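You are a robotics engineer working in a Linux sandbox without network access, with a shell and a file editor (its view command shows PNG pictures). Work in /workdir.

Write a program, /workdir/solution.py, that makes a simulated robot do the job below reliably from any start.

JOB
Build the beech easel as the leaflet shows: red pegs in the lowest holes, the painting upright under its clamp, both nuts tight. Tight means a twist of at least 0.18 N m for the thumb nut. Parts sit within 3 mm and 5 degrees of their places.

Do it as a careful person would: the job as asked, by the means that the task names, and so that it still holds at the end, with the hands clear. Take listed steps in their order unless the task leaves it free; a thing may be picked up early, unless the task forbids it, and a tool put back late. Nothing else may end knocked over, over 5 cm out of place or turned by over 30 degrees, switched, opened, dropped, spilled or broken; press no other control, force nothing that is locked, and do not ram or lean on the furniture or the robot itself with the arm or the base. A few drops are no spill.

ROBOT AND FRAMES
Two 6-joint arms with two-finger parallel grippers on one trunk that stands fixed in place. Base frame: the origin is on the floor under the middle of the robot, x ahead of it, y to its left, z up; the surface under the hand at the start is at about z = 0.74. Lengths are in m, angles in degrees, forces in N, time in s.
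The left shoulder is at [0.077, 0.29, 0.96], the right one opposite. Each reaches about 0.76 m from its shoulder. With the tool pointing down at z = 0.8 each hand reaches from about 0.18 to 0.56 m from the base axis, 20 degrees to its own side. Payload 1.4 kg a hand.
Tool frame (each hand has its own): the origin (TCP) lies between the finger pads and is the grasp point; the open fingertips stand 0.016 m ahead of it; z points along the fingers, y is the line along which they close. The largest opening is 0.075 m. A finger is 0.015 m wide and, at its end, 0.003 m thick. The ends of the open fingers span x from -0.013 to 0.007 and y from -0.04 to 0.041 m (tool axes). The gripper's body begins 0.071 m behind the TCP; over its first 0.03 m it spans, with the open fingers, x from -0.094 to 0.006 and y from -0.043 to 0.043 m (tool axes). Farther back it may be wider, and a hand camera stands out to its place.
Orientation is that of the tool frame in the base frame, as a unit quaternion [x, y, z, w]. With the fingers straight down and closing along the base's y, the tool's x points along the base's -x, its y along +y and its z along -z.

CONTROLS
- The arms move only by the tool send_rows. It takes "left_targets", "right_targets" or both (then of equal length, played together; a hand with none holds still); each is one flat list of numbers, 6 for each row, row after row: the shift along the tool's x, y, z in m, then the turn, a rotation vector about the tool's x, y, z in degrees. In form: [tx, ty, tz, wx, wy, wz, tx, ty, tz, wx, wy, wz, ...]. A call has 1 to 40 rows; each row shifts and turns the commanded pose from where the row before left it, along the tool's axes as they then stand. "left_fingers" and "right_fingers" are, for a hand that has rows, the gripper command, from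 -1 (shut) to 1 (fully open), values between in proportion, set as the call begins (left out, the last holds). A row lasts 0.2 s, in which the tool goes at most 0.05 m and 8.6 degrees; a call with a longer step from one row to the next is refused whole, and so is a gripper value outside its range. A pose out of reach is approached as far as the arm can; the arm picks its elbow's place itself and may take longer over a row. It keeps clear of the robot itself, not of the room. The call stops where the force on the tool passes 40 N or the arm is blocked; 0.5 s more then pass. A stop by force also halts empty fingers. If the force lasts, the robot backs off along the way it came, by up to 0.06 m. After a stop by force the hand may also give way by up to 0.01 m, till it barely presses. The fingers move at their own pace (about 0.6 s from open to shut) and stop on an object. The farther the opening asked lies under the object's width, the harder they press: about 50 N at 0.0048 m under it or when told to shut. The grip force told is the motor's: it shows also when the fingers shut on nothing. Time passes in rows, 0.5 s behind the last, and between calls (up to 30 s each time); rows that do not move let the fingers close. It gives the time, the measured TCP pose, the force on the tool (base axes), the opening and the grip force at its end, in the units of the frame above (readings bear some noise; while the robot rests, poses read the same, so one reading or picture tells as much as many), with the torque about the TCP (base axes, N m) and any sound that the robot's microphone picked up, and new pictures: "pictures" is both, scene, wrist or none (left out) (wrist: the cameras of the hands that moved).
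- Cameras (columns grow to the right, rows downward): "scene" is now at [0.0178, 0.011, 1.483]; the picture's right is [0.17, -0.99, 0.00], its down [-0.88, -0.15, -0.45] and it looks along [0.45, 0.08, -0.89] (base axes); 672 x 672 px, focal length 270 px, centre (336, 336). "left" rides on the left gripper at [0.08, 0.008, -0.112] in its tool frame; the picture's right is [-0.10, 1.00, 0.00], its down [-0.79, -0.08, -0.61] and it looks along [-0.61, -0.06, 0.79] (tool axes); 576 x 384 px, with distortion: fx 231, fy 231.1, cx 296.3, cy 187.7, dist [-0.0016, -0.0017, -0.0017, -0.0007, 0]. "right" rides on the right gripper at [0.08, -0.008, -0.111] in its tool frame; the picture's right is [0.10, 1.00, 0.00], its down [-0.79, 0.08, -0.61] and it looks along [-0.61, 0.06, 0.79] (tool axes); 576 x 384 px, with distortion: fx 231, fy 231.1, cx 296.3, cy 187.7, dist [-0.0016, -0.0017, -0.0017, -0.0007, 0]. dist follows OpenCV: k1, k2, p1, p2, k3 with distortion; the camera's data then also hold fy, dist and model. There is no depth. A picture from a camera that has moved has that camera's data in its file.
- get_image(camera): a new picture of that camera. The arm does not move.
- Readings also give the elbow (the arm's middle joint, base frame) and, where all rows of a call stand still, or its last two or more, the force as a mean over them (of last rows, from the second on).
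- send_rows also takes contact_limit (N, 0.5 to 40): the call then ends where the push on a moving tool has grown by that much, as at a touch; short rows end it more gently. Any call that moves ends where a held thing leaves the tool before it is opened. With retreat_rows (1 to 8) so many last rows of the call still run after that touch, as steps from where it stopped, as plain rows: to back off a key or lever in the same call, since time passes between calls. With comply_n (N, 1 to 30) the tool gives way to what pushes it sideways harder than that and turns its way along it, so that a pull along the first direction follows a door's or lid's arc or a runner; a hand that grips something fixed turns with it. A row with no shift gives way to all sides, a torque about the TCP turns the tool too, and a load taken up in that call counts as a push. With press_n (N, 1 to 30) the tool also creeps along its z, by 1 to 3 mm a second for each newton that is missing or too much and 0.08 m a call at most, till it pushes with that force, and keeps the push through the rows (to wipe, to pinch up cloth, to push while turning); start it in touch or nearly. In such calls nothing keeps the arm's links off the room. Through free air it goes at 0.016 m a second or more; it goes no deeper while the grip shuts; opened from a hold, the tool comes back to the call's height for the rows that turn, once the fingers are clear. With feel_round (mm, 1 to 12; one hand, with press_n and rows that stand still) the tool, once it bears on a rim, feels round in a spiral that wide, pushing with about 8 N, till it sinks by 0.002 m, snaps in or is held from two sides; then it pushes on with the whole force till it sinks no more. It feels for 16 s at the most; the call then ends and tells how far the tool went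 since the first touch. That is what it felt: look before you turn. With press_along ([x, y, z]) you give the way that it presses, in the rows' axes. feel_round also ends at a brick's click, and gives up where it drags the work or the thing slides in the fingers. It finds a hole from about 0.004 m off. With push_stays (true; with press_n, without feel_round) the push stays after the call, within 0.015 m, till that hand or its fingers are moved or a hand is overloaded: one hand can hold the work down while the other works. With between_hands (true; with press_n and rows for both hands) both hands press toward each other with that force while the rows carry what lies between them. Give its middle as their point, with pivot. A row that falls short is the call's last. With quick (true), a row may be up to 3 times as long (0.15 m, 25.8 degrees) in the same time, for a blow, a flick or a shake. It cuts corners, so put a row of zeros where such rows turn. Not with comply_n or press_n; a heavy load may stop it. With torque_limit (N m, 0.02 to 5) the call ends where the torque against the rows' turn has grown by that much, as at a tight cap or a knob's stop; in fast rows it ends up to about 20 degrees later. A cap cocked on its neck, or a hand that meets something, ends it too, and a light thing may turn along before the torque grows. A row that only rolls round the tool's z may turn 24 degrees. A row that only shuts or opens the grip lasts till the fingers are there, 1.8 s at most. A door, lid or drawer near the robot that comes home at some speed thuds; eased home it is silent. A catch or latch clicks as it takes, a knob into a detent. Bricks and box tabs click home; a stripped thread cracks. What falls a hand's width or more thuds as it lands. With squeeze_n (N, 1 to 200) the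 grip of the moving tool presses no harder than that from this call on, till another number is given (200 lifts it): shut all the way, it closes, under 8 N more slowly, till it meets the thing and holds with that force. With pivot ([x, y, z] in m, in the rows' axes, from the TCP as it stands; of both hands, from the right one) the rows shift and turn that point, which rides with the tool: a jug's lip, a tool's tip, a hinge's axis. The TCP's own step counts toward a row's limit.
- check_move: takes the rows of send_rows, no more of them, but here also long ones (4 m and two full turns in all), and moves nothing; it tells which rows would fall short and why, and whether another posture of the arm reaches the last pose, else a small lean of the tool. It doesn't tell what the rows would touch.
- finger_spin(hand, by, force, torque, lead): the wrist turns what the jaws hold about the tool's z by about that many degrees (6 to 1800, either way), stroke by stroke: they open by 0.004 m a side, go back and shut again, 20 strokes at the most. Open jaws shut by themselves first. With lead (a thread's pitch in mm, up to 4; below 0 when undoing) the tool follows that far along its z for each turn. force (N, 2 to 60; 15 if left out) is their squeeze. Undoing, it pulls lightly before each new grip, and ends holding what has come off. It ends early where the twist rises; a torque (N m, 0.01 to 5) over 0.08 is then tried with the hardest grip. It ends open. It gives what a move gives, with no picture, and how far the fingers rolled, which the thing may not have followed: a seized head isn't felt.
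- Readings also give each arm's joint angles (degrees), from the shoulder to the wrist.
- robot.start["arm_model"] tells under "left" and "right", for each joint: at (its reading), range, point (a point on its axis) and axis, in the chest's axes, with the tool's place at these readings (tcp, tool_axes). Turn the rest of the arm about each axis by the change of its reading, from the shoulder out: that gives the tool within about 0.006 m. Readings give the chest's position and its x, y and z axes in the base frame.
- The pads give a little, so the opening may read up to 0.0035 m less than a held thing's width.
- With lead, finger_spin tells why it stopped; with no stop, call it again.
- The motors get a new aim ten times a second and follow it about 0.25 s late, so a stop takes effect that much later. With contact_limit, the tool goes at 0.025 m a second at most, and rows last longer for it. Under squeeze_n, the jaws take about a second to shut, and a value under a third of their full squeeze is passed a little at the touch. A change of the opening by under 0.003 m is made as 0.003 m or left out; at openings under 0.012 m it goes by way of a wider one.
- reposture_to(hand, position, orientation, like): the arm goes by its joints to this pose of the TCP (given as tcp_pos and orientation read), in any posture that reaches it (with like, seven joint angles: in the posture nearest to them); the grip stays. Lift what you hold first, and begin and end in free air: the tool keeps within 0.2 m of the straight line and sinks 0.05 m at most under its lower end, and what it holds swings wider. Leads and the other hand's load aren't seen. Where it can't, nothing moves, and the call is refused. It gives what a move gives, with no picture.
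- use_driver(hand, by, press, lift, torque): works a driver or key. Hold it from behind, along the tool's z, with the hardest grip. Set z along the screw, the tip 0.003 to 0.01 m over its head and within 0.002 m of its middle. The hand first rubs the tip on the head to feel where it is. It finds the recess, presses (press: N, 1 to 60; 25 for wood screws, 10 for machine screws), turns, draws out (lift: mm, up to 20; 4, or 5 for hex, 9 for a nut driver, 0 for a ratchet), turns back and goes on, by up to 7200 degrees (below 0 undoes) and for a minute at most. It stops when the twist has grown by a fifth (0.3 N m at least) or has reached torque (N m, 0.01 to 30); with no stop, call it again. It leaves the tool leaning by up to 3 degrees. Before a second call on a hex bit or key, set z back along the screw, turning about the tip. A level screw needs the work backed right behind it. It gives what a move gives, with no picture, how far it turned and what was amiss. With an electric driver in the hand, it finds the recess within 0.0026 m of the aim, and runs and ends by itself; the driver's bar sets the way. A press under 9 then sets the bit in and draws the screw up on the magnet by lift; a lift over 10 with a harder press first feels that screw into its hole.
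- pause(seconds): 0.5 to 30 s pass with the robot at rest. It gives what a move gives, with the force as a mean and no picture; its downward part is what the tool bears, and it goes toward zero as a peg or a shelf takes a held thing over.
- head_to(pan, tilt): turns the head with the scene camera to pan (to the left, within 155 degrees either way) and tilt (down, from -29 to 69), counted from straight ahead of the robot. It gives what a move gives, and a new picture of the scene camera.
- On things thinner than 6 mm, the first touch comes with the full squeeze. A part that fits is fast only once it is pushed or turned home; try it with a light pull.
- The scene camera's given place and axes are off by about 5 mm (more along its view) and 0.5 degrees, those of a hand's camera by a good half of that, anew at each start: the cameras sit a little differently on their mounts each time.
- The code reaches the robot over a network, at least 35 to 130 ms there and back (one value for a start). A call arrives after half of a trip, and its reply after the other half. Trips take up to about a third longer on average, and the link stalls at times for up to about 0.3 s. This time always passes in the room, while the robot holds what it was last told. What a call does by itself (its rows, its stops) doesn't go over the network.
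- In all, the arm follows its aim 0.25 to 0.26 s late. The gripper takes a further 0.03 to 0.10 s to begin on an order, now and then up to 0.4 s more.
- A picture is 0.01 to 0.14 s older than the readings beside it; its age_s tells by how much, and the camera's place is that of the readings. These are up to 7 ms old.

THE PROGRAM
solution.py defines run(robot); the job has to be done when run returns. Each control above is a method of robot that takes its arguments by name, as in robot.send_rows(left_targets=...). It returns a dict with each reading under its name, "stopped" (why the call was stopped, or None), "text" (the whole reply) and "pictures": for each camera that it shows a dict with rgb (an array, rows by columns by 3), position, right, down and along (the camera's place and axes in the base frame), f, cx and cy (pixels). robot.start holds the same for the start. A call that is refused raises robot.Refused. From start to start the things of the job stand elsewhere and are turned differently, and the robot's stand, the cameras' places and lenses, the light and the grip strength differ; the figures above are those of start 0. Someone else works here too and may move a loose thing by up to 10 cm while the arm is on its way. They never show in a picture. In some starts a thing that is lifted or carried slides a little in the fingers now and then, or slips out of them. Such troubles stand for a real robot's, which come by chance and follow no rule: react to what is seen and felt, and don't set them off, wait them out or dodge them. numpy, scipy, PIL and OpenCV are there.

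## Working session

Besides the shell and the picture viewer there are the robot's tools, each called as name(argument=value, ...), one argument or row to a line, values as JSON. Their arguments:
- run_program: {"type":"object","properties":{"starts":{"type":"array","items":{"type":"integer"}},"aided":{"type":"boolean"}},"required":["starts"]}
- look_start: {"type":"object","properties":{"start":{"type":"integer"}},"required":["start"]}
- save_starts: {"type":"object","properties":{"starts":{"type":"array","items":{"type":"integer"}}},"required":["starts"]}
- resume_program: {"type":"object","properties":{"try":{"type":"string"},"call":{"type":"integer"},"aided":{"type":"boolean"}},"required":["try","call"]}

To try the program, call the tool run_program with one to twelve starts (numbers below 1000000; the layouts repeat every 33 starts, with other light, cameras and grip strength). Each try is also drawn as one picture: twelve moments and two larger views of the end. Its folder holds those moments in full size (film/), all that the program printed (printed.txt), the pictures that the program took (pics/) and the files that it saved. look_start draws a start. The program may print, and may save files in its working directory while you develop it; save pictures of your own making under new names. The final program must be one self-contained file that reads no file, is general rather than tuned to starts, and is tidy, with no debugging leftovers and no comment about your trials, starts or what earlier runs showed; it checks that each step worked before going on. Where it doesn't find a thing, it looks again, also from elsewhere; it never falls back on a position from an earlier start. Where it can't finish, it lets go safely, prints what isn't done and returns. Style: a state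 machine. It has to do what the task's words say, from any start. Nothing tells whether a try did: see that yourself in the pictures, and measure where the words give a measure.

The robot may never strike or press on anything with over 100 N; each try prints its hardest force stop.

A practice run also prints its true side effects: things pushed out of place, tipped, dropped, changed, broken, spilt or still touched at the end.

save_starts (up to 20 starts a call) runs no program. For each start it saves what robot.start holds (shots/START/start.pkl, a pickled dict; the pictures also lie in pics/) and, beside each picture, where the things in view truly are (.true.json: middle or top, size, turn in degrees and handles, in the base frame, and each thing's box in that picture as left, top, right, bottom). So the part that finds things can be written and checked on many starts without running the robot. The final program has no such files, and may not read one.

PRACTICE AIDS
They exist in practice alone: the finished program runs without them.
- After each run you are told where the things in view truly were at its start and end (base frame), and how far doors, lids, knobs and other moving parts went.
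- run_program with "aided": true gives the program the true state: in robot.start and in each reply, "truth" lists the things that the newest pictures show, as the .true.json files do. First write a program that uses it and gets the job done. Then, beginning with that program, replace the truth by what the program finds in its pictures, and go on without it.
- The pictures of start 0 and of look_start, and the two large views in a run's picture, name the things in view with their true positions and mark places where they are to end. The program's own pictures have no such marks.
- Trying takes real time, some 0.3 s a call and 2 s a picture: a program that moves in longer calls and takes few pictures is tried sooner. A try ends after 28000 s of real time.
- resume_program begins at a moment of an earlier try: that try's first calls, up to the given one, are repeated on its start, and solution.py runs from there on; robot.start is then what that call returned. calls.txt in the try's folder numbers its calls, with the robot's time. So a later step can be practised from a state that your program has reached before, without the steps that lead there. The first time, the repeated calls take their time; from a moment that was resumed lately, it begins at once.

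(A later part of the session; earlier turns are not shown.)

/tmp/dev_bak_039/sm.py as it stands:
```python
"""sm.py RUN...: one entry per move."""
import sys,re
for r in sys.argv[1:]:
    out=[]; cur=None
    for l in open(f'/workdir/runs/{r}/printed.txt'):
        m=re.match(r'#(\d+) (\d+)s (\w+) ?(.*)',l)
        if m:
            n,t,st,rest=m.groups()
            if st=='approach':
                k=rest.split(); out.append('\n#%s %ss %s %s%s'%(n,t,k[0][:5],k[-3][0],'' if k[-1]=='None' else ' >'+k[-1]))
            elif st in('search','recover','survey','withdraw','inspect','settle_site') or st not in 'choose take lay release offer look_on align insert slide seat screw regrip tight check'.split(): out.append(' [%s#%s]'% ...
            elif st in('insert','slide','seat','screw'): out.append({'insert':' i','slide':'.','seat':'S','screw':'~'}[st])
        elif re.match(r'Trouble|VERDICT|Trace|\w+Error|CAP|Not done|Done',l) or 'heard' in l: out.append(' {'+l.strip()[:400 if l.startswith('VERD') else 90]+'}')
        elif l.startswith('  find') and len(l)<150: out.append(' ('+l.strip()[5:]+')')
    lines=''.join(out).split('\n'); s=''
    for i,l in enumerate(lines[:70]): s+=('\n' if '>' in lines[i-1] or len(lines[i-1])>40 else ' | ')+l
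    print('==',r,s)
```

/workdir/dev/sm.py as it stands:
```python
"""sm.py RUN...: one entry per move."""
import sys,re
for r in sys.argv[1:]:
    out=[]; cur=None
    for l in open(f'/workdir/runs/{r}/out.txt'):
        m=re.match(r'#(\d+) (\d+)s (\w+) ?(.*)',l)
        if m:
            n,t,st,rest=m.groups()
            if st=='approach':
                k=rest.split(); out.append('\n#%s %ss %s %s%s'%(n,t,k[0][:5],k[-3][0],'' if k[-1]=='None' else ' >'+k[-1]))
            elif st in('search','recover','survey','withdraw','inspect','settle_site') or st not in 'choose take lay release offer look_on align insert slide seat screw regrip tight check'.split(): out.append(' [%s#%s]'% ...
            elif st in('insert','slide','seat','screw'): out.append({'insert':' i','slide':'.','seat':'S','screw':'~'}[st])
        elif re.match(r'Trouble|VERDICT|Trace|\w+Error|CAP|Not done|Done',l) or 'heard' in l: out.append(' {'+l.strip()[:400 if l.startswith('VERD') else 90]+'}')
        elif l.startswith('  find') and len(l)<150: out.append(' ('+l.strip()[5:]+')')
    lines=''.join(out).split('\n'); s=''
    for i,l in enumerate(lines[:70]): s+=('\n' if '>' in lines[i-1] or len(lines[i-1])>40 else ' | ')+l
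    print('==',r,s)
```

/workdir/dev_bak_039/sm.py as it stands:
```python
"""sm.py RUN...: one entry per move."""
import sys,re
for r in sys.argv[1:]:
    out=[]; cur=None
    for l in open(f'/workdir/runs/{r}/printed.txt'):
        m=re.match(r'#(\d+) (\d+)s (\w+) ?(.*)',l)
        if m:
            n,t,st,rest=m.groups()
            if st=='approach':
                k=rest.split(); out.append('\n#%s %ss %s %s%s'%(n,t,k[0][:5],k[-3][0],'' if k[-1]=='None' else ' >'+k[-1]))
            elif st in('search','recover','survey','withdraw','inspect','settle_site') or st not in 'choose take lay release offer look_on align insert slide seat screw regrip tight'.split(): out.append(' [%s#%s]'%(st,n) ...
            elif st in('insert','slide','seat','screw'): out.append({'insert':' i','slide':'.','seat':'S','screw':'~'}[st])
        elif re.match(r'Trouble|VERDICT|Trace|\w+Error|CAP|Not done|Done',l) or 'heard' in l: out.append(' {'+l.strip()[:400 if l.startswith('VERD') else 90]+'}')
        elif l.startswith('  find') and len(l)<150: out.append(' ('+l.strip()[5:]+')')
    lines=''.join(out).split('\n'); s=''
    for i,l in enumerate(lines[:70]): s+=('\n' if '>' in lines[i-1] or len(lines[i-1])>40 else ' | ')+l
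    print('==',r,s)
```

```bash
cd /workdir/dev; cat builder.py
```

```text
# ---------------------------------------------------------------- the job, as a state machine

class Builder:
    """Each state is a method that does one step and gives the next state."""
    MOST_STEPS, MOST_TROUBLES = 1500, 16

    def __init__(self, robot):
        self.world = World(robot.start)
        self.arms, self.planner, self.finder = Arms(robot, self.world), Planner(self.world), Finder(self.world)
        self.start, self.move, self.state, self.troubles = robot.start, None, self.survey, 0
        self.route, self.engaged, self.repeats, self.replans, self.flaws = [], False, 0, 0, []

    def run(self):
        for count in itertools.count():
            if count == self.MOST_STEPS:
                self.state = self.give_up
            self.step()
            if self.state is None:
                return

    def step(self):
        try:
            self.state = self.state()
        except Trouble as trouble:
            print(f'Trouble: {trouble}.')
            self.troubles += 1
            self.state = self.recover if self.troubles < self.MOST_TROUBLES else self.give_up

    # -------- helpers

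    def look(self, reply, camera):
        """Learns from the picture in a reply, and notes the loose parts that are not where they were."""
        picture = Picture(reply['pictures'][camera])
        support = self.world.look(picture, camera)
        doubtful = [part for part, share in support.items() if self.world.free(part) and share < 0.4]
        if doubtful:
            self.finder.check(picture, camera, doubtful)
        return picture

    def watch(self, reply):
        """Learns from the working hand's picture in a reply, and from one of the hand that looks on."""
        other = OTHER[self.move.hand]
        self.look(reply, self.move.hand)
        if self.move.watched:
            self.look(self.arms.robot.get_image(camera=other), other)

    def scan(self, reply, camera):
        """Looks, and tries to find the lost parts in the same picture."""
        picture = self.look(reply, camera)
        if camera == 'scene':
            self.finder.check(picture, camera, [part for part in self.world.parts if part.loose()], strict=True)
        while self.finder.lost() and self.finder.find(picture, camera):
            self.world.look(picture, camera)
        return picture

    def overview(self):
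        for hand in HANDS:
            self.park(hand)
        reply = self.arms.call('head_to', pan=0, tilt=58)
        self.world.aim_head(Picture(reply['pictures']['scene']))
        return self.scan(reply, 'scene')

    def space(self, hand, opening=None):
        world, held = self.world, self.world.held(hand)
        load = carried(held.local(), part_balls(held.kind)) if held else None
        other, its = whole_arm(OTHER[hand], world.tools[OTHER[hand]].angles()), world.held(OTHER[hand])
        obstacles = self.planner.obstacles().add_part(its.kind, its.pose()) if its else self.planner.obstacles()
        return Space(hand, opening or world.opening[hand], obstacles, load, other)

    def park(self, hand):
        if np.abs(self.world.tools[hand].angles() - parked(hand)).max() > 8:
            self.arms.travel(hand, self.space(hand), parked(hand))

    def reach(self, hand, pose, stand_off, opening=None):
        """Travels to the first of some steps back from a pose that is free and within reach."""
        space, tool = self.space(hand, opening), self.world.tools[hand]
        q = ik(hand, np.array([back(pose) for back in stand_off] + [pose]))
        good = joint_margin(q - tool.offset()) > 2
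        good[good] = space.clearance(q[good]) > 0.012
        return self.arms.travel(hand, space, q[good.argmax() if good.any() else -1], opening=opening, pictures='wrist')

    # -------- states

    def survey(self):
        for hand in HANDS:
            self.world.fit(Picture(self.start['pictures'][hand]), hand, [self.world.tools[hand]]).accept()
            self.arms.rebase(hand)
        self.start = None
        self.finder.map_table(self.overview())
        return self.search if self.finder.lost() else self.settle_site

    def settle_site(self):
        if not self.planner.choose_site():
            raise Trouble('there is no place within reach to build the easel')
        return self.choose

    def search(self):
        """Looks for the lost parts from the head, then from the hands, nearest to where they were last first."""
        if self.planner.site is not None:
            self.overview()
        views = [(hand, q) for hand in HANDS for q in lookouts(hand)]
        while self.finder.lost() and views:
            last = self.finder.lost()[0].nominal[:3, 3] * [1, 1, 0]
            hand, q = views.pop(int(np.argmin([norm(fk(*view)[:3, 3] - last) for view in views])))
            self.park(OTHER[hand])
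            if self.space(hand).clearance(q[None])[0] > 0.02:
                self.scan(self.arms.travel(hand, self.space(hand), q, pictures='wrist'), hand)
        if self.finder.lost():
            for part in self.finder.lost():
                part.upset = True
            raise Trouble(f'the {self.finder.lost()[0].kind.name} is not to be seen')
        if self.planner.site is None:
            self.finder.map_table(self.overview())
            return self.settle_site
        return self.choose

    def choose(self):
        kind = next((kind for kind in KINDS.values() if self.planner.open_seats(kind)), None)
        if kind is None:
            return self.finish
        if self.finder.lost():
            return self.search
        self.move = self.planner.next_move(kind)
        if self.move is None:
            raise Trouble(f'no way to take the {kind.name}')
        self.park(OTHER[self.move.hand])
        return self.approach

    def approach(self):
        """Brings the open hand over the part; plans anew if the part is not as expected."""
        move, hand, part = self.move, self.move.hand, self.move.part
        planned = self.grip_pose()
        reply = self.reach(hand, planned @ shift(z=-move.grasp.overlap - 0.012),
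                           [lambda T: shift(z=0.04) @ T @ shift(z=-0.01), lambda T: shift(z=0.02) @ T], self.opening(0))
        for close in (False, True):
            if close:
                reply = self.arms.glide(hand, self.grip_pose() @ shift(z=-move.grasp.overlap - 0.012), pictures='wrist')
            picture = self.look(reply, hand)
            if part.found:
                self.finder.check(picture, hand, [part], strict=not close and self.replans < 2)
            if self.finder.lost():
                self.scan(reply, hand)
            distance, angle = gap(self.grip_pose(), planned)
            if not part.found or distance > 0.03 or angle > 8:
                self.replans += 1
                if self.replans % 5 == 0:
                    raise Trouble(f'the {part.kind.name} is not where it seems to be')
                return self.choose
        if self.finder.lost() and self.replans < 2:
            self.replans += 1
            return self.search
        move.origin, self.replans = part.pose() @ move.swing, 0
        return self.rake if move.raked else self.take

    def opening(self, which):
        """The opening for taking (0) or leaving (1) the part."""
        return float(min(self.move.grasp.width + self.move.slack[which], FULL_OPENING))

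    def grip_pose(self):
        return self.move.part.pose() @ self.move.swing @ self.move.grasp.poses

    def empty(self):
        return self.world.opening[self.move.hand] < self.move.grasp.width - 0.005

    def close_on(self, slack):
        """Puts the fingers round the part and shuts them; tells whether they got there."""
        move, hand, part = self.move, self.move.hand, self.move.part
        tool, grip = self.world.tools[hand], self.grip_pose()
        before = grip @ shift(z=-move.grasp.overlap - 0.005)
        if slack < 0.02:
            self.arms.settle(hand, before, within(grip, (4, slack / MM / 10, 4), 3), tries=3)
        self.arms.glide(hand, before, grip @ shift(z=-0.003), stride=0.008)
        self.arms.settle(hand, grip, within(grip, (1.5, 1.5, 1.0), 1.5))
        error = twist(grip, tool.pose()) * [1, 0, 1, 0, 1, 0]
        if norm(error[:3]) > 0.006:
            self.arms.glide(hand, tool.pose() @ shift(z=-0.015), learn=False)
            self.arms.learned[hand][:] = 0
            return False
        self.arms.grip(hand, 0.0, squeeze_n=part.kind.squeeze)
        if self.empty():
            part.lose()
        if self.empty() or self.world.opening[hand] > move.grasp.width + 0.002:
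            raise Trouble(f'the {part.kind.name} is not rightly between the fingers')
        doubt = spread((1.2, part.kind.give, 1.2), (2.2 * part.kind.give, 2.0, 1.5 * part.kind.give))
        part.fix(tool, inv(move.grasp.poses @ twisted(error)), doubt, np.zeros(3))
        part.seat = None
        return True

    def take(self):
        move, hand, part = self.move, self.move.hand, self.move.part
        if not self.close_on(move.slack[0]):
            move.misses += 1
            part.stir(part.play())
            if move.misses > 1:
                raise Trouble(f'the fingers do not get round the {part.kind.name}')
            return self.approach
        self.look(self.arms.glide(hand, shift(z=Planner.LIFT) @ self.world.tools[hand].pose(), pictures='wrist'), hand)
        return self.lay if move.seat is None or part is self.world.sill else self.offer

    def rake(self):
        """Lays the shut fingers over the part and draws it along the table."""
        move, hand, part = self.move, self.move.hand, self.move.part
        over, pull = self.grip_pose(), at(move.target[:3, 3] - move.origin[:3, 3])
        self.arms.glide(hand, shift(z=0.004) @ over, stride=0.008)
        self.arms.settle(hand, over, within(SAME, 2, 3), tries=2)
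        low = shift(z=-0.006) @ over
        way = ik(hand, np.vstack([line(over, low, 0.002), line(low, pull @ low, 0.004)]))
        press = self.arms.beyond(hand, way[0], -2.5 * UP)
        self.arms.follow(hand, way + press * np.minimum(np.arange(len(way)) / 4, 1)[:, None], learn=False)
        self.arms.glide(hand, shift(z=0.03) @ pull @ over)
        part.lay(move.target, on_table(10, 10))
        part.found, part.moves = False, part.moves + 1
        return self.search

    def target(self):
        move = self.move
        return move.target if move.seat is None else self.planner.easel() @ move.target

    def holding_at(self, pose):
        """The tool's pose that puts the held part at a pose."""
        return pose @ inv(self.move.part.local())

    def lay(self):
        move, hand, part = self.move, self.move.hand, self.move.part
        self.look(self.reach(hand, self.holding_at(shift(z=0.02) @ self.target()), [lambda T: shift(z=0.015) @ T]), hand)
        self.arms.glide(hand, *[self.holding_at(shift(z=z) @ self.target()) for z in (0.01, -0.002)], stride=0.006, learn=False)
        T = part.pose()
        level = at(T[:3, 3] * [1, 1, 0]) @ rz(heading((T @ inv(self.target()))[:3, 0])) @ at(self.target()[:3, 3] * [-1, -1, 0]) @ self.target()
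        if move.seat is None:
            part.lay(level, on_table(1.5, 1.5))
            part.moves += 1
        else:
            part.lay(level @ inv(move.target), on_table(1.5, 1.5))
            part.seat = move.seat
        return self.release

    def socket(self):
        """The easel's frame, shifted as the parts that are to take the held one, or its next corner, stand."""
        move, easel, kind = self.move, self.planner.easel(), self.move.part.kind
        points = apply(kind.seats[move.seat], kind.mouths - kind.way_in * kind.entry * (len(self.route) > 0))
        if self.route and self.route[0].alone:
            points = points[points[:, 0] * self.route[0].corner[0] > 0]
        takers, shifts = [part for part in self.world.parts if part.kind.name == kind.taker], []
        for point in points if takers else ():
            taker = min(takers, key=lambda part: abs(part.nominal[0, 3] - point[0]))
            shifts.append(apply(taker.pose() @ inv(taker.nominal), point) - apply(easel, point))
        return at(np.mean(shifts, 0)) @ easel if shifts else easel

    def stance(self, easel, corner, step):
        """The tool's pose for a step of a route."""
        return self.holding_at(easel @ displacement(self.move.part.kind.seats[self.move.seat], corner, step) @ self.move.target)

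    def point(self, corner):
        """Where a corner of the held part is."""
        move = self.move
        return apply(move.part.pose() @ inv(move.target) @ move.part.kind.seats[move.seat], corner * MM)

    def offset(self, easel, corner):
        """How far a corner of the held part is from its place (mm)."""
        return apply(inv(easel @ self.move.part.kind.seats[self.move.seat]), self.point(corner)) / MM - corner

    def height(self, corner=None):
        """How far the held part, or a corner of it, still has to go in (mm)."""
        kind = self.move.part.kind
        return np.max(-self.offset(self.socket(), kind.mouths / MM if corner is None else corner) @ kind.way_in)

    def reach_step(self, easel, corner, step):
        hand, way, wall = self.move.hand, np.abs(self.move.part.kind.way_in), np.abs(step.wall)
        tolerance = within(easel, 0.35 + 0.5 * way, 2) if step.fine else within(easel, 0.9 - 0.3 * way + 0.5 * wall, (2, 2, 0.7))
        pose, now, above = self.stance(easel, corner, step), self.world.tools[hand].pose(), (self.offset(easel, corner) - step.offset)[2] * MM
        if step.dip:
            self.arms.dip(hand, self.point(corner), above)
        elif step.press:
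            way = ik(hand, np.vstack([line(now, shift(z=-above) @ now, 0.0015), line(shift(z=-above) @ now, pose, 0.0015)]))
            self.arms.wipe(hand, way, self.point(corner), step.press, easel[:3, :3] @ step.wall,
                           lambda: easel[:3, :3] @ (self.offset(easel, corner) - step.offset) * MM)
        else:
            self.arms.settle(hand, pose, tolerance, self.point(corner), step.tries)
        self.note(easel, corner, step)

    def note(self, easel, corner, step):
        pass

    def offer(self):
        """Chooses a route that the arm can follow and brings the part to its beginning."""
        move, hand, kind = self.move, self.move.hand, self.move.part.kind
        tool, easel, routes, costs = self.world.tools[hand], self.planner.easel(), routes_of(kind.name, move.seat), []
        space = Space(hand, self.world.opening[hand], self.planner.obstacles())
        for k, route in enumerate(routes):
            poses = np.array([self.stance(easel, stage.corner, step) for stage in route for step in stage.steps])
            cost = reach_cost(hand, poses, tool.offset())
            if np.isfinite(cost):
                cost += room_cost(space.clearance(ik(hand, poses)).min() + 0.003)
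            lever = norm(self.point(route[0].corner) - tool.pose()[:3, 3])
            costs.append(min(cost, 50) + 3 * move.tried.count(k) + lever / 0.004 + 0.1 * k)
< truncated lines 297-301 >
...on if len(move.tried) % 2 else self.align
        if kind.name == 'painting':
            back = [at(easel[:3, :3] @ [0, -0.022, 0.02])] + back
        first = self.stance(easel, self.route[0].corner, self.route[0].steps[0])
        self.look(self.reach(hand, first, [lambda T, step=step: step @ T for step in back]), hand)
        return self.look_on

    def look_on(self):
        """Brings the free hand's camera to where it sees the joint from a second side."""
        move, hand, other, kind = self.move, self.move.hand, OTHER[self.move.hand], self.move.part.kind
        easel, seated = self.planner.easel(), self.holding_at(self.target())
        poses = [self.stance(easel, stage.corner, step) for route in routes_of(kind.name, move.seat)[:4]
                 for stage in route for step in stage.steps]
        poses += [self.world.tools[hand].pose(), seated, seated @ shift(z=-0.04), at(-easel[:3, :3] @ kind.way_in * kind.entry / 2) @ seated]
        if kind.name == 'nut':
            poses += list(about(self.target()[:3, 3], rz(np.arange(-200, 60, 20))) @ seated)
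        busy = np.vstack([whole_arm(hand, q) for q in ik(hand, np.array(poses)) if np.isfinite(q).all()])
        busy = busy[np.unique(np.round(busy / 0.02), axis=0, return_index=True)[1]]
        points = np.vstack([apply(easel @ kind.seats[move.seat], kind.mouths - kind.way_in * (kind.entry + 0.003)),
                            self.point(kind.mouths / MM + 3 * kind.way_in)])
        goal = self.planner.vantage(other, points, busy, easel[:3, 0] * (kind.name == 'painting'))
        if goal is not None:
            self.look(self.arms.travel(other, self.space(other), goal, pictures='wrist'), other)
            move.watched = True
        return self.align

    def align(self):
        hand, kind, stage = self.move.hand, self.move.part.kind, self.route[0]
        if not self.world.sill.found:
            raise Trouble('the sill is not where it was laid')
        self.arms.rebase(hand)
        easel = self.socket()
        above = at(-easel[:3, :3] @ kind.way_in * (0 if self.engaged else 0.004)) @ self.stance(easel, stage.corner, stage.steps[0])
        self.watch(self.arms.glide(hand, above, stride=0.004, swing=1.5, pictures='wrist'))
        return self.insert

    def insert(self):
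        hand, stage, start = self.move.hand, self.route[0], self.socket()
        easel, learned = start, self.arms.learned[hand].copy()
        for step in stage.steps:
            self.reach_step(easel, stage.corner, step)
            if step.fine:
                self.watch(self.arms.robot.get_image(camera=hand))
                start = easel = self.socket()
                self.reach_step(easel, stage.corner, step)
            beyond = np.clip(self.offset(easel, stage.corner) * step.wall - 0.5, -1.5, 8)
            easel = easel @ at(beyond * step.wall * MM)
        self.arms.learned[hand] = learned
        self.world.jolt(easel[:3, 3] - start[:3, 3])
        self.watch(self.arms.grip(hand, 0.0, squeeze_n=self.move.part.kind.squeeze, pictures='wrist'))
        self.note(self.socket(), stage.corner, None)
        if self.height(stage.corner if stage.alone else None) < stage.below:
            self.route, self.engaged, self.repeats = self.route[1:], True, 0
            return self.align if self.route else self.screw if self.move.part.kind.name == 'nut' else self.slide
        self.repeats += 1
        return self.align if self.engaged and self.repeats < 5 else self.withdraw

    def slide(self):
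        """Takes a part down the uprights a short stretch at a time, and eases it back where it binds."""
        hand, kind, before = self.move.hand, self.move.part.kind, self.height()
        if before < 22:
            return self.seat
        easel, mouth = self.socket(), kind.mouth / MM
        stretch = 12 if kind.entry / MM - before < 45 or before < 45 or self.repeats else 22
        here, goal = [Step(-kind.way_in * height) for height in (before + 3 * (self.repeats > 0), before - stretch)]
        self.reach_step(easel, mouth, here)
        reply = self.arms.glide(hand, self.stance(easel, mouth, goal), stride=0.004, learn=False, pictures='wrist')
        self.world.jolt(NIL)
        self.watch(reply)
        self.note(self.socket(), mouth, None)
        self.repeats = 0 if self.height() < before - 0.5 * stretch else self.repeats + 1
        return self.slide if self.repeats < 6 else self.let_go

    def seat(self):
        """Takes the entered part the rest of the way."""
        move, hand, part = self.move, self.move.hand, self.move.part
        mouth = part.kind.mouth / MM
        for push in (1.0, 2.5, 4.0):
            easel = self.socket()
            reply = self.arms.lean(hand, self.stance(easel, mouth, HOME.get(part.kind.name, Step(NIL))), self.point(mouth),
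                                   easel[:3, :3] @ part.kind.way_in * push, pictures='wrist')
            self.world.jolt(NIL)
            self.watch(reply)
            self.note(self.socket(), mouth, None)
            if self.height() < 1.8:
                part.fix(self.world.sill, move.target, part.kind.play, apply(move.target, part.kind.mouth))
                part.seat = move.seat
                return self.release
        return self.let_go

    def let_go(self):
        """Leaves a part that has entered but is not home to find its own way."""
        move, part, sill = self.move, self.move.part, self.world.sill
        sinks = np.abs(part.kind.way_in) * min(self.height(), 6)
        part.fix(sill, inv(sill.pose()) @ part.pose(), spread(1.5 + sinks, 1.5))
        part.seat = move.seat
        return self.release

    def arc(self, turn, height, stride):
        """Joint angles that take the hand round the stud by up to so much, as far as there is room."""
        move, hand, easel = self.move, self.move.hand, self.socket()
        tool, angles = self.world.tools[hand], steps(0, turn, stride)
        lag = heading((inv(easel) @ tool.pose())[:3, 1]) - heading((move.target @ move.grasp.poses)[:3, 1])
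        move.target = move.target @ rz(lag)
        heights = shift(z=(height + PITCH * np.minimum(angles, 0) / 360) * MM)
        q = ik(hand, easel @ heights @ move.target @ rz(angles) @ move.grasp.poses)
        other = whole_arm(OTHER[hand], self.world.tools[OTHER[hand]].angles())
        good = joint_margin(q - tool.offset()) > 4
        if good.any():
            good[good] = Space(hand, 0.04, self.planner.obstacles([move.part]), other=other).clearance(q[good]) > -0.002
        count = int(np.argmin(np.r_[True, good[1:], False]))
        move.target = move.target @ rz(angles[count - 1])
        return q[:count], abs(angles[count - 1])

    def nearly_down(self):
        return min(self.height(), THREAD - PITCH * self.move.turned / 360) < 0.75

    def screw(self):
        """One stroke. Near the thread's end it goes in short steps and presses, so that the easel does not turn along."""
        move, hand, late = self.move, self.move.hand, self.nearly_down()
        self.arms.grip(hand, 0.0, squeeze_n=60 if late else 12)
        if self.empty():
            raise Trouble('the nut is not on its stud')
        way, angle = self.arc(-200, self.height(), 4 if late else 7.5)
        way, move.turned = np.vstack([way[:1], way[:1], way]), move.turned + angle
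        aims = np.array(self.arms.lead(hand, way)[0])
        push = np.array([self.arms.beyond(hand, q, -UP * min(k + 1, 3) / 3) for k, q in enumerate(way)])
        for rows in np.array_split(np.arange(len(way)), len(way) // 3 if late else 1):
            reply = self.arms.send(hand, aims[rows] + push[rows] * (14 + 4 * move.loaded if late else 3))
            twist_felt = reply[hand + '_wrist_torque'][2]
            move.loaded = move.loaded + 1 if twist_felt > 0.18 else 0
            self.tell(reply, late)
            if twist_felt > TIGHT or move.loaded > 3:
                return self.tight
        if move.turned > 3600 or angle < 20:
            raise Trouble('the nut does not run down')
        return self.regrip

    def tell(self, reply, late):
        pass

    def regrip(self):
        """Lets go of the nut and turns the hand back for the next stroke."""
        move, hand, part = self.move, self.move.hand, self.move.part
        tool, height = self.world.tools[hand], float(np.clip(self.height(), 0, 6))
        self.arms.relax(hand)
        part.fix(self.world.sill, shift(z=height * MM) @ move.target, spread((1.5, 1.5, 0.8), (0.5, 0.5, 0)))
        part.seat = move.seat
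        self.world.jolt(NIL)
        self.arms.grip(hand, move.grasp.width + 0.013)
        self.watch(self.arms.follow(hand, self.arc(200, height, 7.5)[0], pictures='wrist'))
        seated = self.socket() @ shift(z=float(np.clip(self.height(), 0, 6)) * MM) @ move.target
        self.arms.settle(hand, seated @ move.grasp.poses, within(seated, 1.2, 1.5), tries=2)
        part.fix(tool, inv(tool.pose()) @ seated, spread((1, 0.3, 0.7), (0.5, 0.5, 0)))
        part.seat = None
        return self.screw

    def tight(self):
        move, part = self.move, self.move.part
        move.tight, move.loaded = self.height() < 1.5, 0
        self.world.swivel(self.point(NIL), 6)
        if not move.tight:
            return self.let_go
        part.fix(self.world.sill, move.target, part.kind.play)
        part.seat = move.seat
        return self.release

    def withdraw(self):
        hand, kind, easel = self.move.hand, self.move.part.kind, self.socket()
        rise = kind.entry + (0.022 if kind.name == 'peg' else 0.01) - self.height() * MM
        self.arms.glide(hand, at(-easel[:3, :3] @ kind.way_in * rise) @ self.world.tools[hand].pose(), stride=0.004, learn=False)
        if len(self.move.tried) >= min(len(routes_of(kind.name, self.move.seat)) + 5, 9):
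            raise Trouble(f'the {kind.name} does not go in')
        return self.offer

    def release(self):
        move, hand = self.move, self.move.hand
        tool = self.world.tools[hand]
        self.arms.relax(hand)
        self.arms.grip(hand, self.opening(1))
        reply = self.arms.glide(hand, tool.pose() @ shift(z=-move.grasp.overlap - 0.008), stride=0.01, pictures='wrist')
        self.look(reply, hand)
        return self.choose if move.seat is None or move.part is self.world.sill else self.check

    def check(self):
        """Goes on if the part that was let go sits in its place."""
        move, part, support = self.move, self.move.part, self.world.support
        if move.watched:
            self.look(self.arms.robot.get_image(camera=OTHER[move.hand]), OTHER[move.hand])
        seen = self.world.support.get(part, support.get(part, 1)) > 0.2
        if not seen and part.kind.entry > 0.05:
            part.fix(self.world.sill, move.target, 2 * part.kind.play, apply(move.target, part.kind.mouth))
        in_place = norm(self.offset(self.socket(), part.kind.mouths / MM)).max() < 2.4
        if in_place and (move.tight if part.kind.name == 'nut' else seen or move.retakes):
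            if part.nominal is not move.target:
                part.fix(self.world.sill, move.target, part.kind.play, apply(move.target, part.kind.mouth))
            return self.choose
        move.retakes += 1
        if move.retakes > 3:
            self.flaws.append(f'{part.kind.name} (does not sit right)')
            return self.choose if self.height() < 5 else self.give_up
        return self.retake

    def retake(self):
        """Takes hold again of a part that is in its seat but not in its place."""
        move, kind = self.move, self.move.part.kind
        move.swing = SAME
        if not self.close_on(move.slack[1]):
            return self.release
        self.watch(self.arms.robot.get_image(camera=move.hand))
        self.route, self.repeats = [], 0
        if self.height() > routes_of(kind.name, move.seat)[0][-1].below:
            return self.withdraw
        if kind.name == 'nut':
            return self.screw
        return self.slide if kind.entry > 0.05 or move.retakes == 1 and kind.name != 'painting' else self.withdraw

    def entered(self):
        """Whether the held part is so far into its seat that it would stay there."""
        kind = self.move.part.kind
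        if not self.move.tried or not self.world.sill.found:
            return False
        sideways = self.offset(self.socket(), kind.mouth / MM) * (1 - np.abs(kind.way_in))
        return self.height() < kind.entry / MM - 4 and norm(sideways) < 5

    def recover(self):
        """Frees the hand after trouble: a part that is still held is laid on the table."""
        move = self.move
        if move is None:
            return self.search
        hand, part = move.hand, move.part
        tool = self.world.tools[hand]
        with contextlib.suppress(Trouble):
            self.park(OTHER[hand])
        move.watched = False
        self.arms.rebase(hand)
        if self.world.held(hand) and not self.empty():
            return self.let_go if self.entered() else self.put_down
        if self.world.held(hand):
            part.lose()
        elif part.seat is None:
            self.planner.failed.append((hand, self.grip_pose()))
        self.arms.grip(hand, self.opening(0))
        if self.space(hand).clearance(tool.angles()[None])[0] < 0.008:
            self.arms.glide(hand, tool.pose() @ shift(z=-0.03))
        self.move = None
        return self.search

    def put_down(self):
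        move, hand = self.move, self.move.hand
        if move.tried:
            back, move.tried = -self.planner.easel()[:3, :3] @ move.part.kind.way_in, []
            self.look(self.arms.glide(hand, at(0.015 * back) @ self.world.tools[hand].pose(), stride=0.004, pictures='wrist'), hand)
        if move.seat is None:
            move.shunned.append(move.target)
        place = self.planner.put_down(move)
        if place is None:
            raise Trouble(f'there is no place to put the {move.part.kind.name} down')
        move.target, move.seat, move.slack = place, None, (move.slack[0], Planner.SLACKS[1])
        return self.lay

    def finish(self):
        self.overview()
        return self.report

    def give_up(self):
        """Sets down what is held as well as can be, and takes the hands away."""
        with contextlib.suppress(Trouble):
            state = self.recover() if any(map(self.world.held, HANDS)) else None
            while state in (self.put_down, self.lay, self.let_go, self.release):
                state = state()
        for hand in HANDS:
            with contextlib.suppress(Trouble):
                if self.world.held(hand):
                    self.world.held(hand).lose()
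                    self.arms.grip(hand, FULL_OPENING)
                self.park(hand)
        return self.report

    def report(self):
        undone = [part.kind.name for part in self.world.parts if part.seat is None] + self.flaws
        print(f'Not done: {", ".join(undone)}.' if undone else 'Done: the easel is built.')


def run(robot):
    Builder(robot).run()
```

```bash
cd /workdir; python3 dev/sm.py 041_start1 041_start14 041_start11 041_start8 041_start10 | cut -c1-260; cat dev/show.sh
```

```text
== 041_start1 
 [survey#0] (scene dipp:LOST) [search#5] (left dipp:0.86@[0.19 0.05] up[0 0 1]) (scene peg:0.92@[0.21 0.23] up[0 0 1]) [settle_site#8]
#8 37s foot r | #19 94s ledge r | #30 127s cup r | #45 168s sill l >0
#61 221s foot r >0 i i.S
#105 320s foot l | #117 358s foot r >1 i i.S
#166 465s dippe l | #181 512s dippe r >0 i i i i i i i [withdraw#294] i [withdraw#308] i i i i. {CAP} {VERDICT foot -1,0,0 | foot -1,0,0 | dipp -1,0,2}
== 041_start14 
 [survey#0] (scene foot:0.95@[0.61 0.07] up[0 0 1] upri:0.94@[0.47 0.2 ] up[ 0 -1  0] peg:0.97@[0.4  0.08] up[0 0 1] nut:0.98@[ 0.29 -0.15] up[0 0 1]) [settle_site#5]
#5 13s dippe l | #19 84s ledge r | #30 112s nut r | #45 153s nut r | #58 190s cup r | #70 226s sill r >0
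#82 269s foot l >1 i i i i i.S
#161 420s foot l | #176 458s foot r >0 i i.S
#217 548s dippe r >0 i i i i i i i [withdraw#332] i i i. {CAP} {VERDICT foot -1,1,0 | foot 0,1,0 | dipp 0,1,3}
== 041_start11 
 [survey#0] (scene foot:0.98@[ 0.29 -0.5 ] up[0 0 1] upri:0.92@[0.46 0.07] up[ 0 -1  0] peg:0.97@[0.3  0.02] up[0 0 1] nut:0.98@[ 0.36 -0.16] up[0 0 1]) [settle_site#5]
#5 14s dippe r | #16 73s ledge r | #29 108s nut r | #40 139s nut r | #52 168s sill r >0
#64 200s foot r >0 i i.S
#108 302s foot r >1 i i.S
#149 396s dippe r >0 i i i i i i i [withdraw#266] i i i.S
#316 686s uprig l | #329 731s uprig r >1 i. {CAP} {VERDICT foot -2,0,0 | foot -1,-1,0 | dipp -3,0,1 | upri 4,4,9 t3}
== 041_start8 
 [survey#0] (scene foot:0.97@[ 0.47 -0.08] up[0 0 1] upri:0.92@[0.43 0.19] up[ 0 -1  0] peg:0.97@[0.25 0.12] up[0 0 1] nut:0.97@[ 0.42 -0.14] up[0 0 1]) [settle_site#5]
#5 14s foot r | #16 71s dippe r | #29 111s nut r | #41 143s sill r >0
#53 176s foot r >0 {Trouble: the right arm stopped: stopped in row 5 (right hand): the held thing left the too} [recover#61] [search#63] (scene foot:0.97@[ 0.41 -0.33] up[0 0 1])
#66 208s foot r >0 i i.S
#107 302s foot l | #120 342s foot r >1 (right foot:LOST) [search#123] (scene foot:0.96@[ 0.57 -0.1 ] up[0 0 1])
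#126 370s foot r >1 i i.S
#169 472s dippe r >0 i i i.S
#229 592s uprig l | #243 638s uprig r >0 i.S
#273 728s uprig l | #285 769s uprig r >1 i.S
#317 860s peg l >1 (left cup:LOST) [search#320] (scene cup:0.59@[0.37 0.07] up[0 0 1])
#323 889s peg l >1 (left cup:LOST) [search#326] (scene cup:0.58@[0.37 0.07] up[0 0 1])
#329 920s peg l >1 (left cup:LOST) {CAP} {VERDICT foot -1,-1,0 | foot 0,0,0 | dipp -1,1,0 t3 | upri 0,0,-1 | upri 0,-1,-1}
== 041_start10 
 [survey#0] (scene foot:0.97@[0.35 0.3 ] up[0 0 1] upri:0.95@[0.54 0.04] up[ 0 -1  0] peg:0.95@[ 0.42 -0.07] up[0 0 1] nut:0.97@[ 0.3  -0.38] up[0 0 1]) [settle_site#5]
#5 12s ledge r | #16 67s nut r | #27 93s sill r >0
#39 127s foot r >0 i i.S
#78 230s foot l | #90 270s foot r >1 i i i.S
#147 398s dippe r >0 i [withdraw#169] i i i.S
#220 538s uprig l | #233 583s uprig r >1 i.S
#266 676s uprig l | #278 713s uprig r >0 i.S
#312 810s peg r >1 {CAP} {VERDICT foot 0,0,0 | foot 1,0,0 | dipp 0,0,1 | upri 0,0,-1 | upri 0,0,-1}
#!/bin/bash
# show.sh RUN FROM [N]
awk -v n=$2 '{ if (!f && match($0,/^#[0-9]+/) && substr($0,2,RLENGTH-1)+0>=n) f=1 } f' /workdir/runs/$1/out.txt | grep -v -E "^#.*(choose|take|release|approach|align|insert| seat .* seat)" | sed -e 's/ pain:0\.[0-9]*//' | cut -c1-170 | head -${3:-100}
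```

```bash
cd /workdir/dev; cat routes.py; sed -n 294,304p builder.py
```

```text
# ---------------------------------------------------------------- ways into the seats
# A tight joint is entered tilted: one corner is dipped in beside its place, slid to the wall, sunk and righted.
# Offsets from the seat are in mm and tilts are rotation vectors, both in the easel's axes.

X, Y, NIL = np.array([1.0, 0, 0]), np.array([0, 1.0, 0]), np.zeros(3)


@dataclass
class Step:
    """Where a corner is to go. Along `wall` it meets a wall on the way, which may yield with the whole easel.

    A fine step is checked by a look and set again; a dip is made by the shoulder alone, so that it stays in line.
    With `press` (N) the part bears on a rim and is wiped along it to the wall.
    """
    offset: np.ndarray
    tilt: np.ndarray = (0, 0, 0)
    wall: np.ndarray = (0, 0, 0)
    tries: int = 2
    press: float = 0.0
    fine: bool = False
    dip: bool = False


@dataclass
class Stage:
    """Steps of a corner, the first touching nothing, that are to take the part's mouths, or it alone, below a height."""
    corner: np.ndarray
    steps: list
    below: float
    alone: bool = False


def hook(rim, width, toward, tilt, offset=NIL, lean=NIL, press=2.5, pull=2.5):
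    """The steps that set the high edge of a tilted joint on the rim and wipe it on till it drops in at the wall."""
    dip, roll = width * abs(math.sin(math.radians(tilt))), np.cross(UP, toward * tilt)
    return [Step(offset - 4.5 * toward + UP * (rim + dip + 2), lean + roll),
            Step(offset + pull * toward + UP * (rim - 0.5), lean + roll, toward, press=press),
            Step(offset + toward + UP * (rim - 6), lean + 0.5 * roll, toward, tries=1)]


def foot_route(side):
    across = hook(28, 24, side * X, 8, 6 * Y, -9 * X) + [Step((0, 5.5, 20), -8 * X, tries=1)]
    along = hook(13.9, 29, -Y, -8)
    return [Stage(np.array([-12 * side, 38.7, 0]), across, 23.5), Stage(np.array([0, 38.7, 0]), along, 10.5)]


def rail_route(side):
    near = hook(24.5, 25, side * X, -7, -6 * Y)[:2] + [Step((side, -6, 19), -6.5 * side * Y, side * X, tries=1)]
    far = [Step((-4.5 * side, -6, 30.5), -6 * side * Y), Step((-4.5 * side, -6, 26), -5 * side * Y, tries=1),
           Step((3 * side, -6, 24), -5 * side * Y, side * X, press=1.5),
           Step((side, -6, 18), -side * Y, side * X, tries=1), Step((0, -6, 13), 1.5 * side * Y, tries=1)]
    back = hook(12.2, 16, Y, 10, pull=4) + [Step((0, 0.5, 3), tries=1)]
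    return [Stage(np.array([-43.4 * side, 0, 0]), near, 22.5, alone=True),
            Stage(np.array([68.6 * side, 0, 0]), far, 21.5, alone=True), Stage(np.array([0, -8, 12.3]), back, 8)]


def upright_route(x, y):
    tilt = np.cross(12 * x * X + 9 * y * Y, -UP)
    steps = [Step((-2.7 * x, -3 * y, 24), tilt), Step((-2.7 * x, -3 * y, 19.7), tilt, tries=3),
             Step((3 * x, -1.5 * y, 19.7), tilt, x * X), Step((1.2 * x, 4.5 * y, 19.5), tilt, y * Y),
             Step((3 * x, 2.5 * y, 16), 0.6 * tilt, x * X + y * Y), Step((1.5 * x, 1.5 * y, 11), 0.15 * tilt, tries=1)]
    return [Stage(np.array([6 * x, 9 * y, -21]), steps, 16.5)]


def peg_route(toward, stroke):
    tilt, across = np.cross(15 * toward, Y), stroke * toward
    steps = [Step(-across - 24 * Y, tilt, tries=4), Step(-across - 20.3 * Y, tilt),
             Step(1.2 * across - 18 * Y, tilt), Step(across - 16 * Y, 0.5 * tilt, tries=1),
             Step(0.5 * toward - 13 * Y, tries=1)]
    return [Stage(22 * Y + 3.7 * toward, steps, 18)]


def nut_route(aside):
    return [Stage(NIL, [Step(aside + 12.2 * UP, tries=4, fine=True), Step(aside + 4 * UP, dip=True)], 7.6)]


def straight_route(kind):
    way, rim = kind.way_in, kind.entry / MM
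    ledges = [(rim, 14), (rim - 21.8, 9)] if kind.name in ('ledge', 'clamp') else [(rim, min(rim, 8))]
    return [Stage(kind.mouth / MM, [Step(-way * (top + 2.5), tries=4, fine=kind.name == 'painting'),
                                    Step(-way * (top - depth), tries=1)], top - 0.55 * depth) for top, depth in ledges]


HOME = {'painting': Step((0, 3.8, 0), 2 * X), 'clamp': Step((0, -1.5, 0))}


@functools.cache
def routes_of(name, seat):
    """The routes into a seat, each a list of stages."""
    signs = list(itertools.product((1, -1), repeat=2))
    if name == 'foot':
        return [foot_route(side) for side in (1, -1)]
    if name == 'dipper rail':
        return [rail_route(side) for side in (1, -1)]
    if name == 'upright':
        return [upright_route(*sign) for sign in signs]
    if name == 'peg':
        return [peg_route(toward, stroke) for stroke in (2.2, 3.5) for toward in (UP, X, -X, -UP)]
    if name == 'nut':
        return [nut_route(aside) for aside in (NIL, NIL, *apply(rz(np.array([0, 120, 240, 60, 180, 300])), 1.2 * X))]
    return [straight_route(KINDS[name])]


def displacement(seat, corner, step):
    """The motion, in the easel's frame, from a seat to a step of a route."""
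    tilt = about(apply(seat, corner * MM), twisted(np.r_[NIL, np.radians(step.tilt)]))
    return at(np.array(step.offset) * MM) @ tilt


@functools.cache
def tilts_of(name, seat):
    """For each route into a seat, the motions to those of its steps that differ in tilt; for a nut, a long stroke."""
    T = KINDS[name].seats[seat]
    if name == 'nut':
        return [about(T[:3, 3], rz(np.arange(-90, -161, -35)))]
    return [np.array(list({tuple(np.round(np.divide(step.tilt, 8))): displacement(T, stage.corner, step)
                           for stage in route[::-1] for step in stage.steps[::-1]}.values())[::-1])
            for route in routes_of(name, seat)]
                cost += room_cost(space.clearance(ik(hand, poses)).min() + 0.003)
            lever = norm(self.point(route[0].corner) - tool.pose()[:3, 3])
            costs.append(min(cost, 50) + 3 * move.tried.count(k) + lever / 0.004 + 0.1 * k)
        move.tried.append(int(np.argmin(costs)))
        self.route, self.engaged, self.repeats = list(routes[move.tried[-1]]), False, 0
        back = [at(-easel[:3, :3] @ kind.way_in * distance) for distance in (0.025, 0.012, 0.004)]
        if len(move.tried) > 1:
            return self.look_on if len(move.tried) % 2 else self.align
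        if kind.name == 'painting':
            back = [at(easel[:3, :3] @ [0, -0.022, 0.02])] + back
        first = self.stance(easel, self.route[0].corner, self.route[0].steps[0])
```

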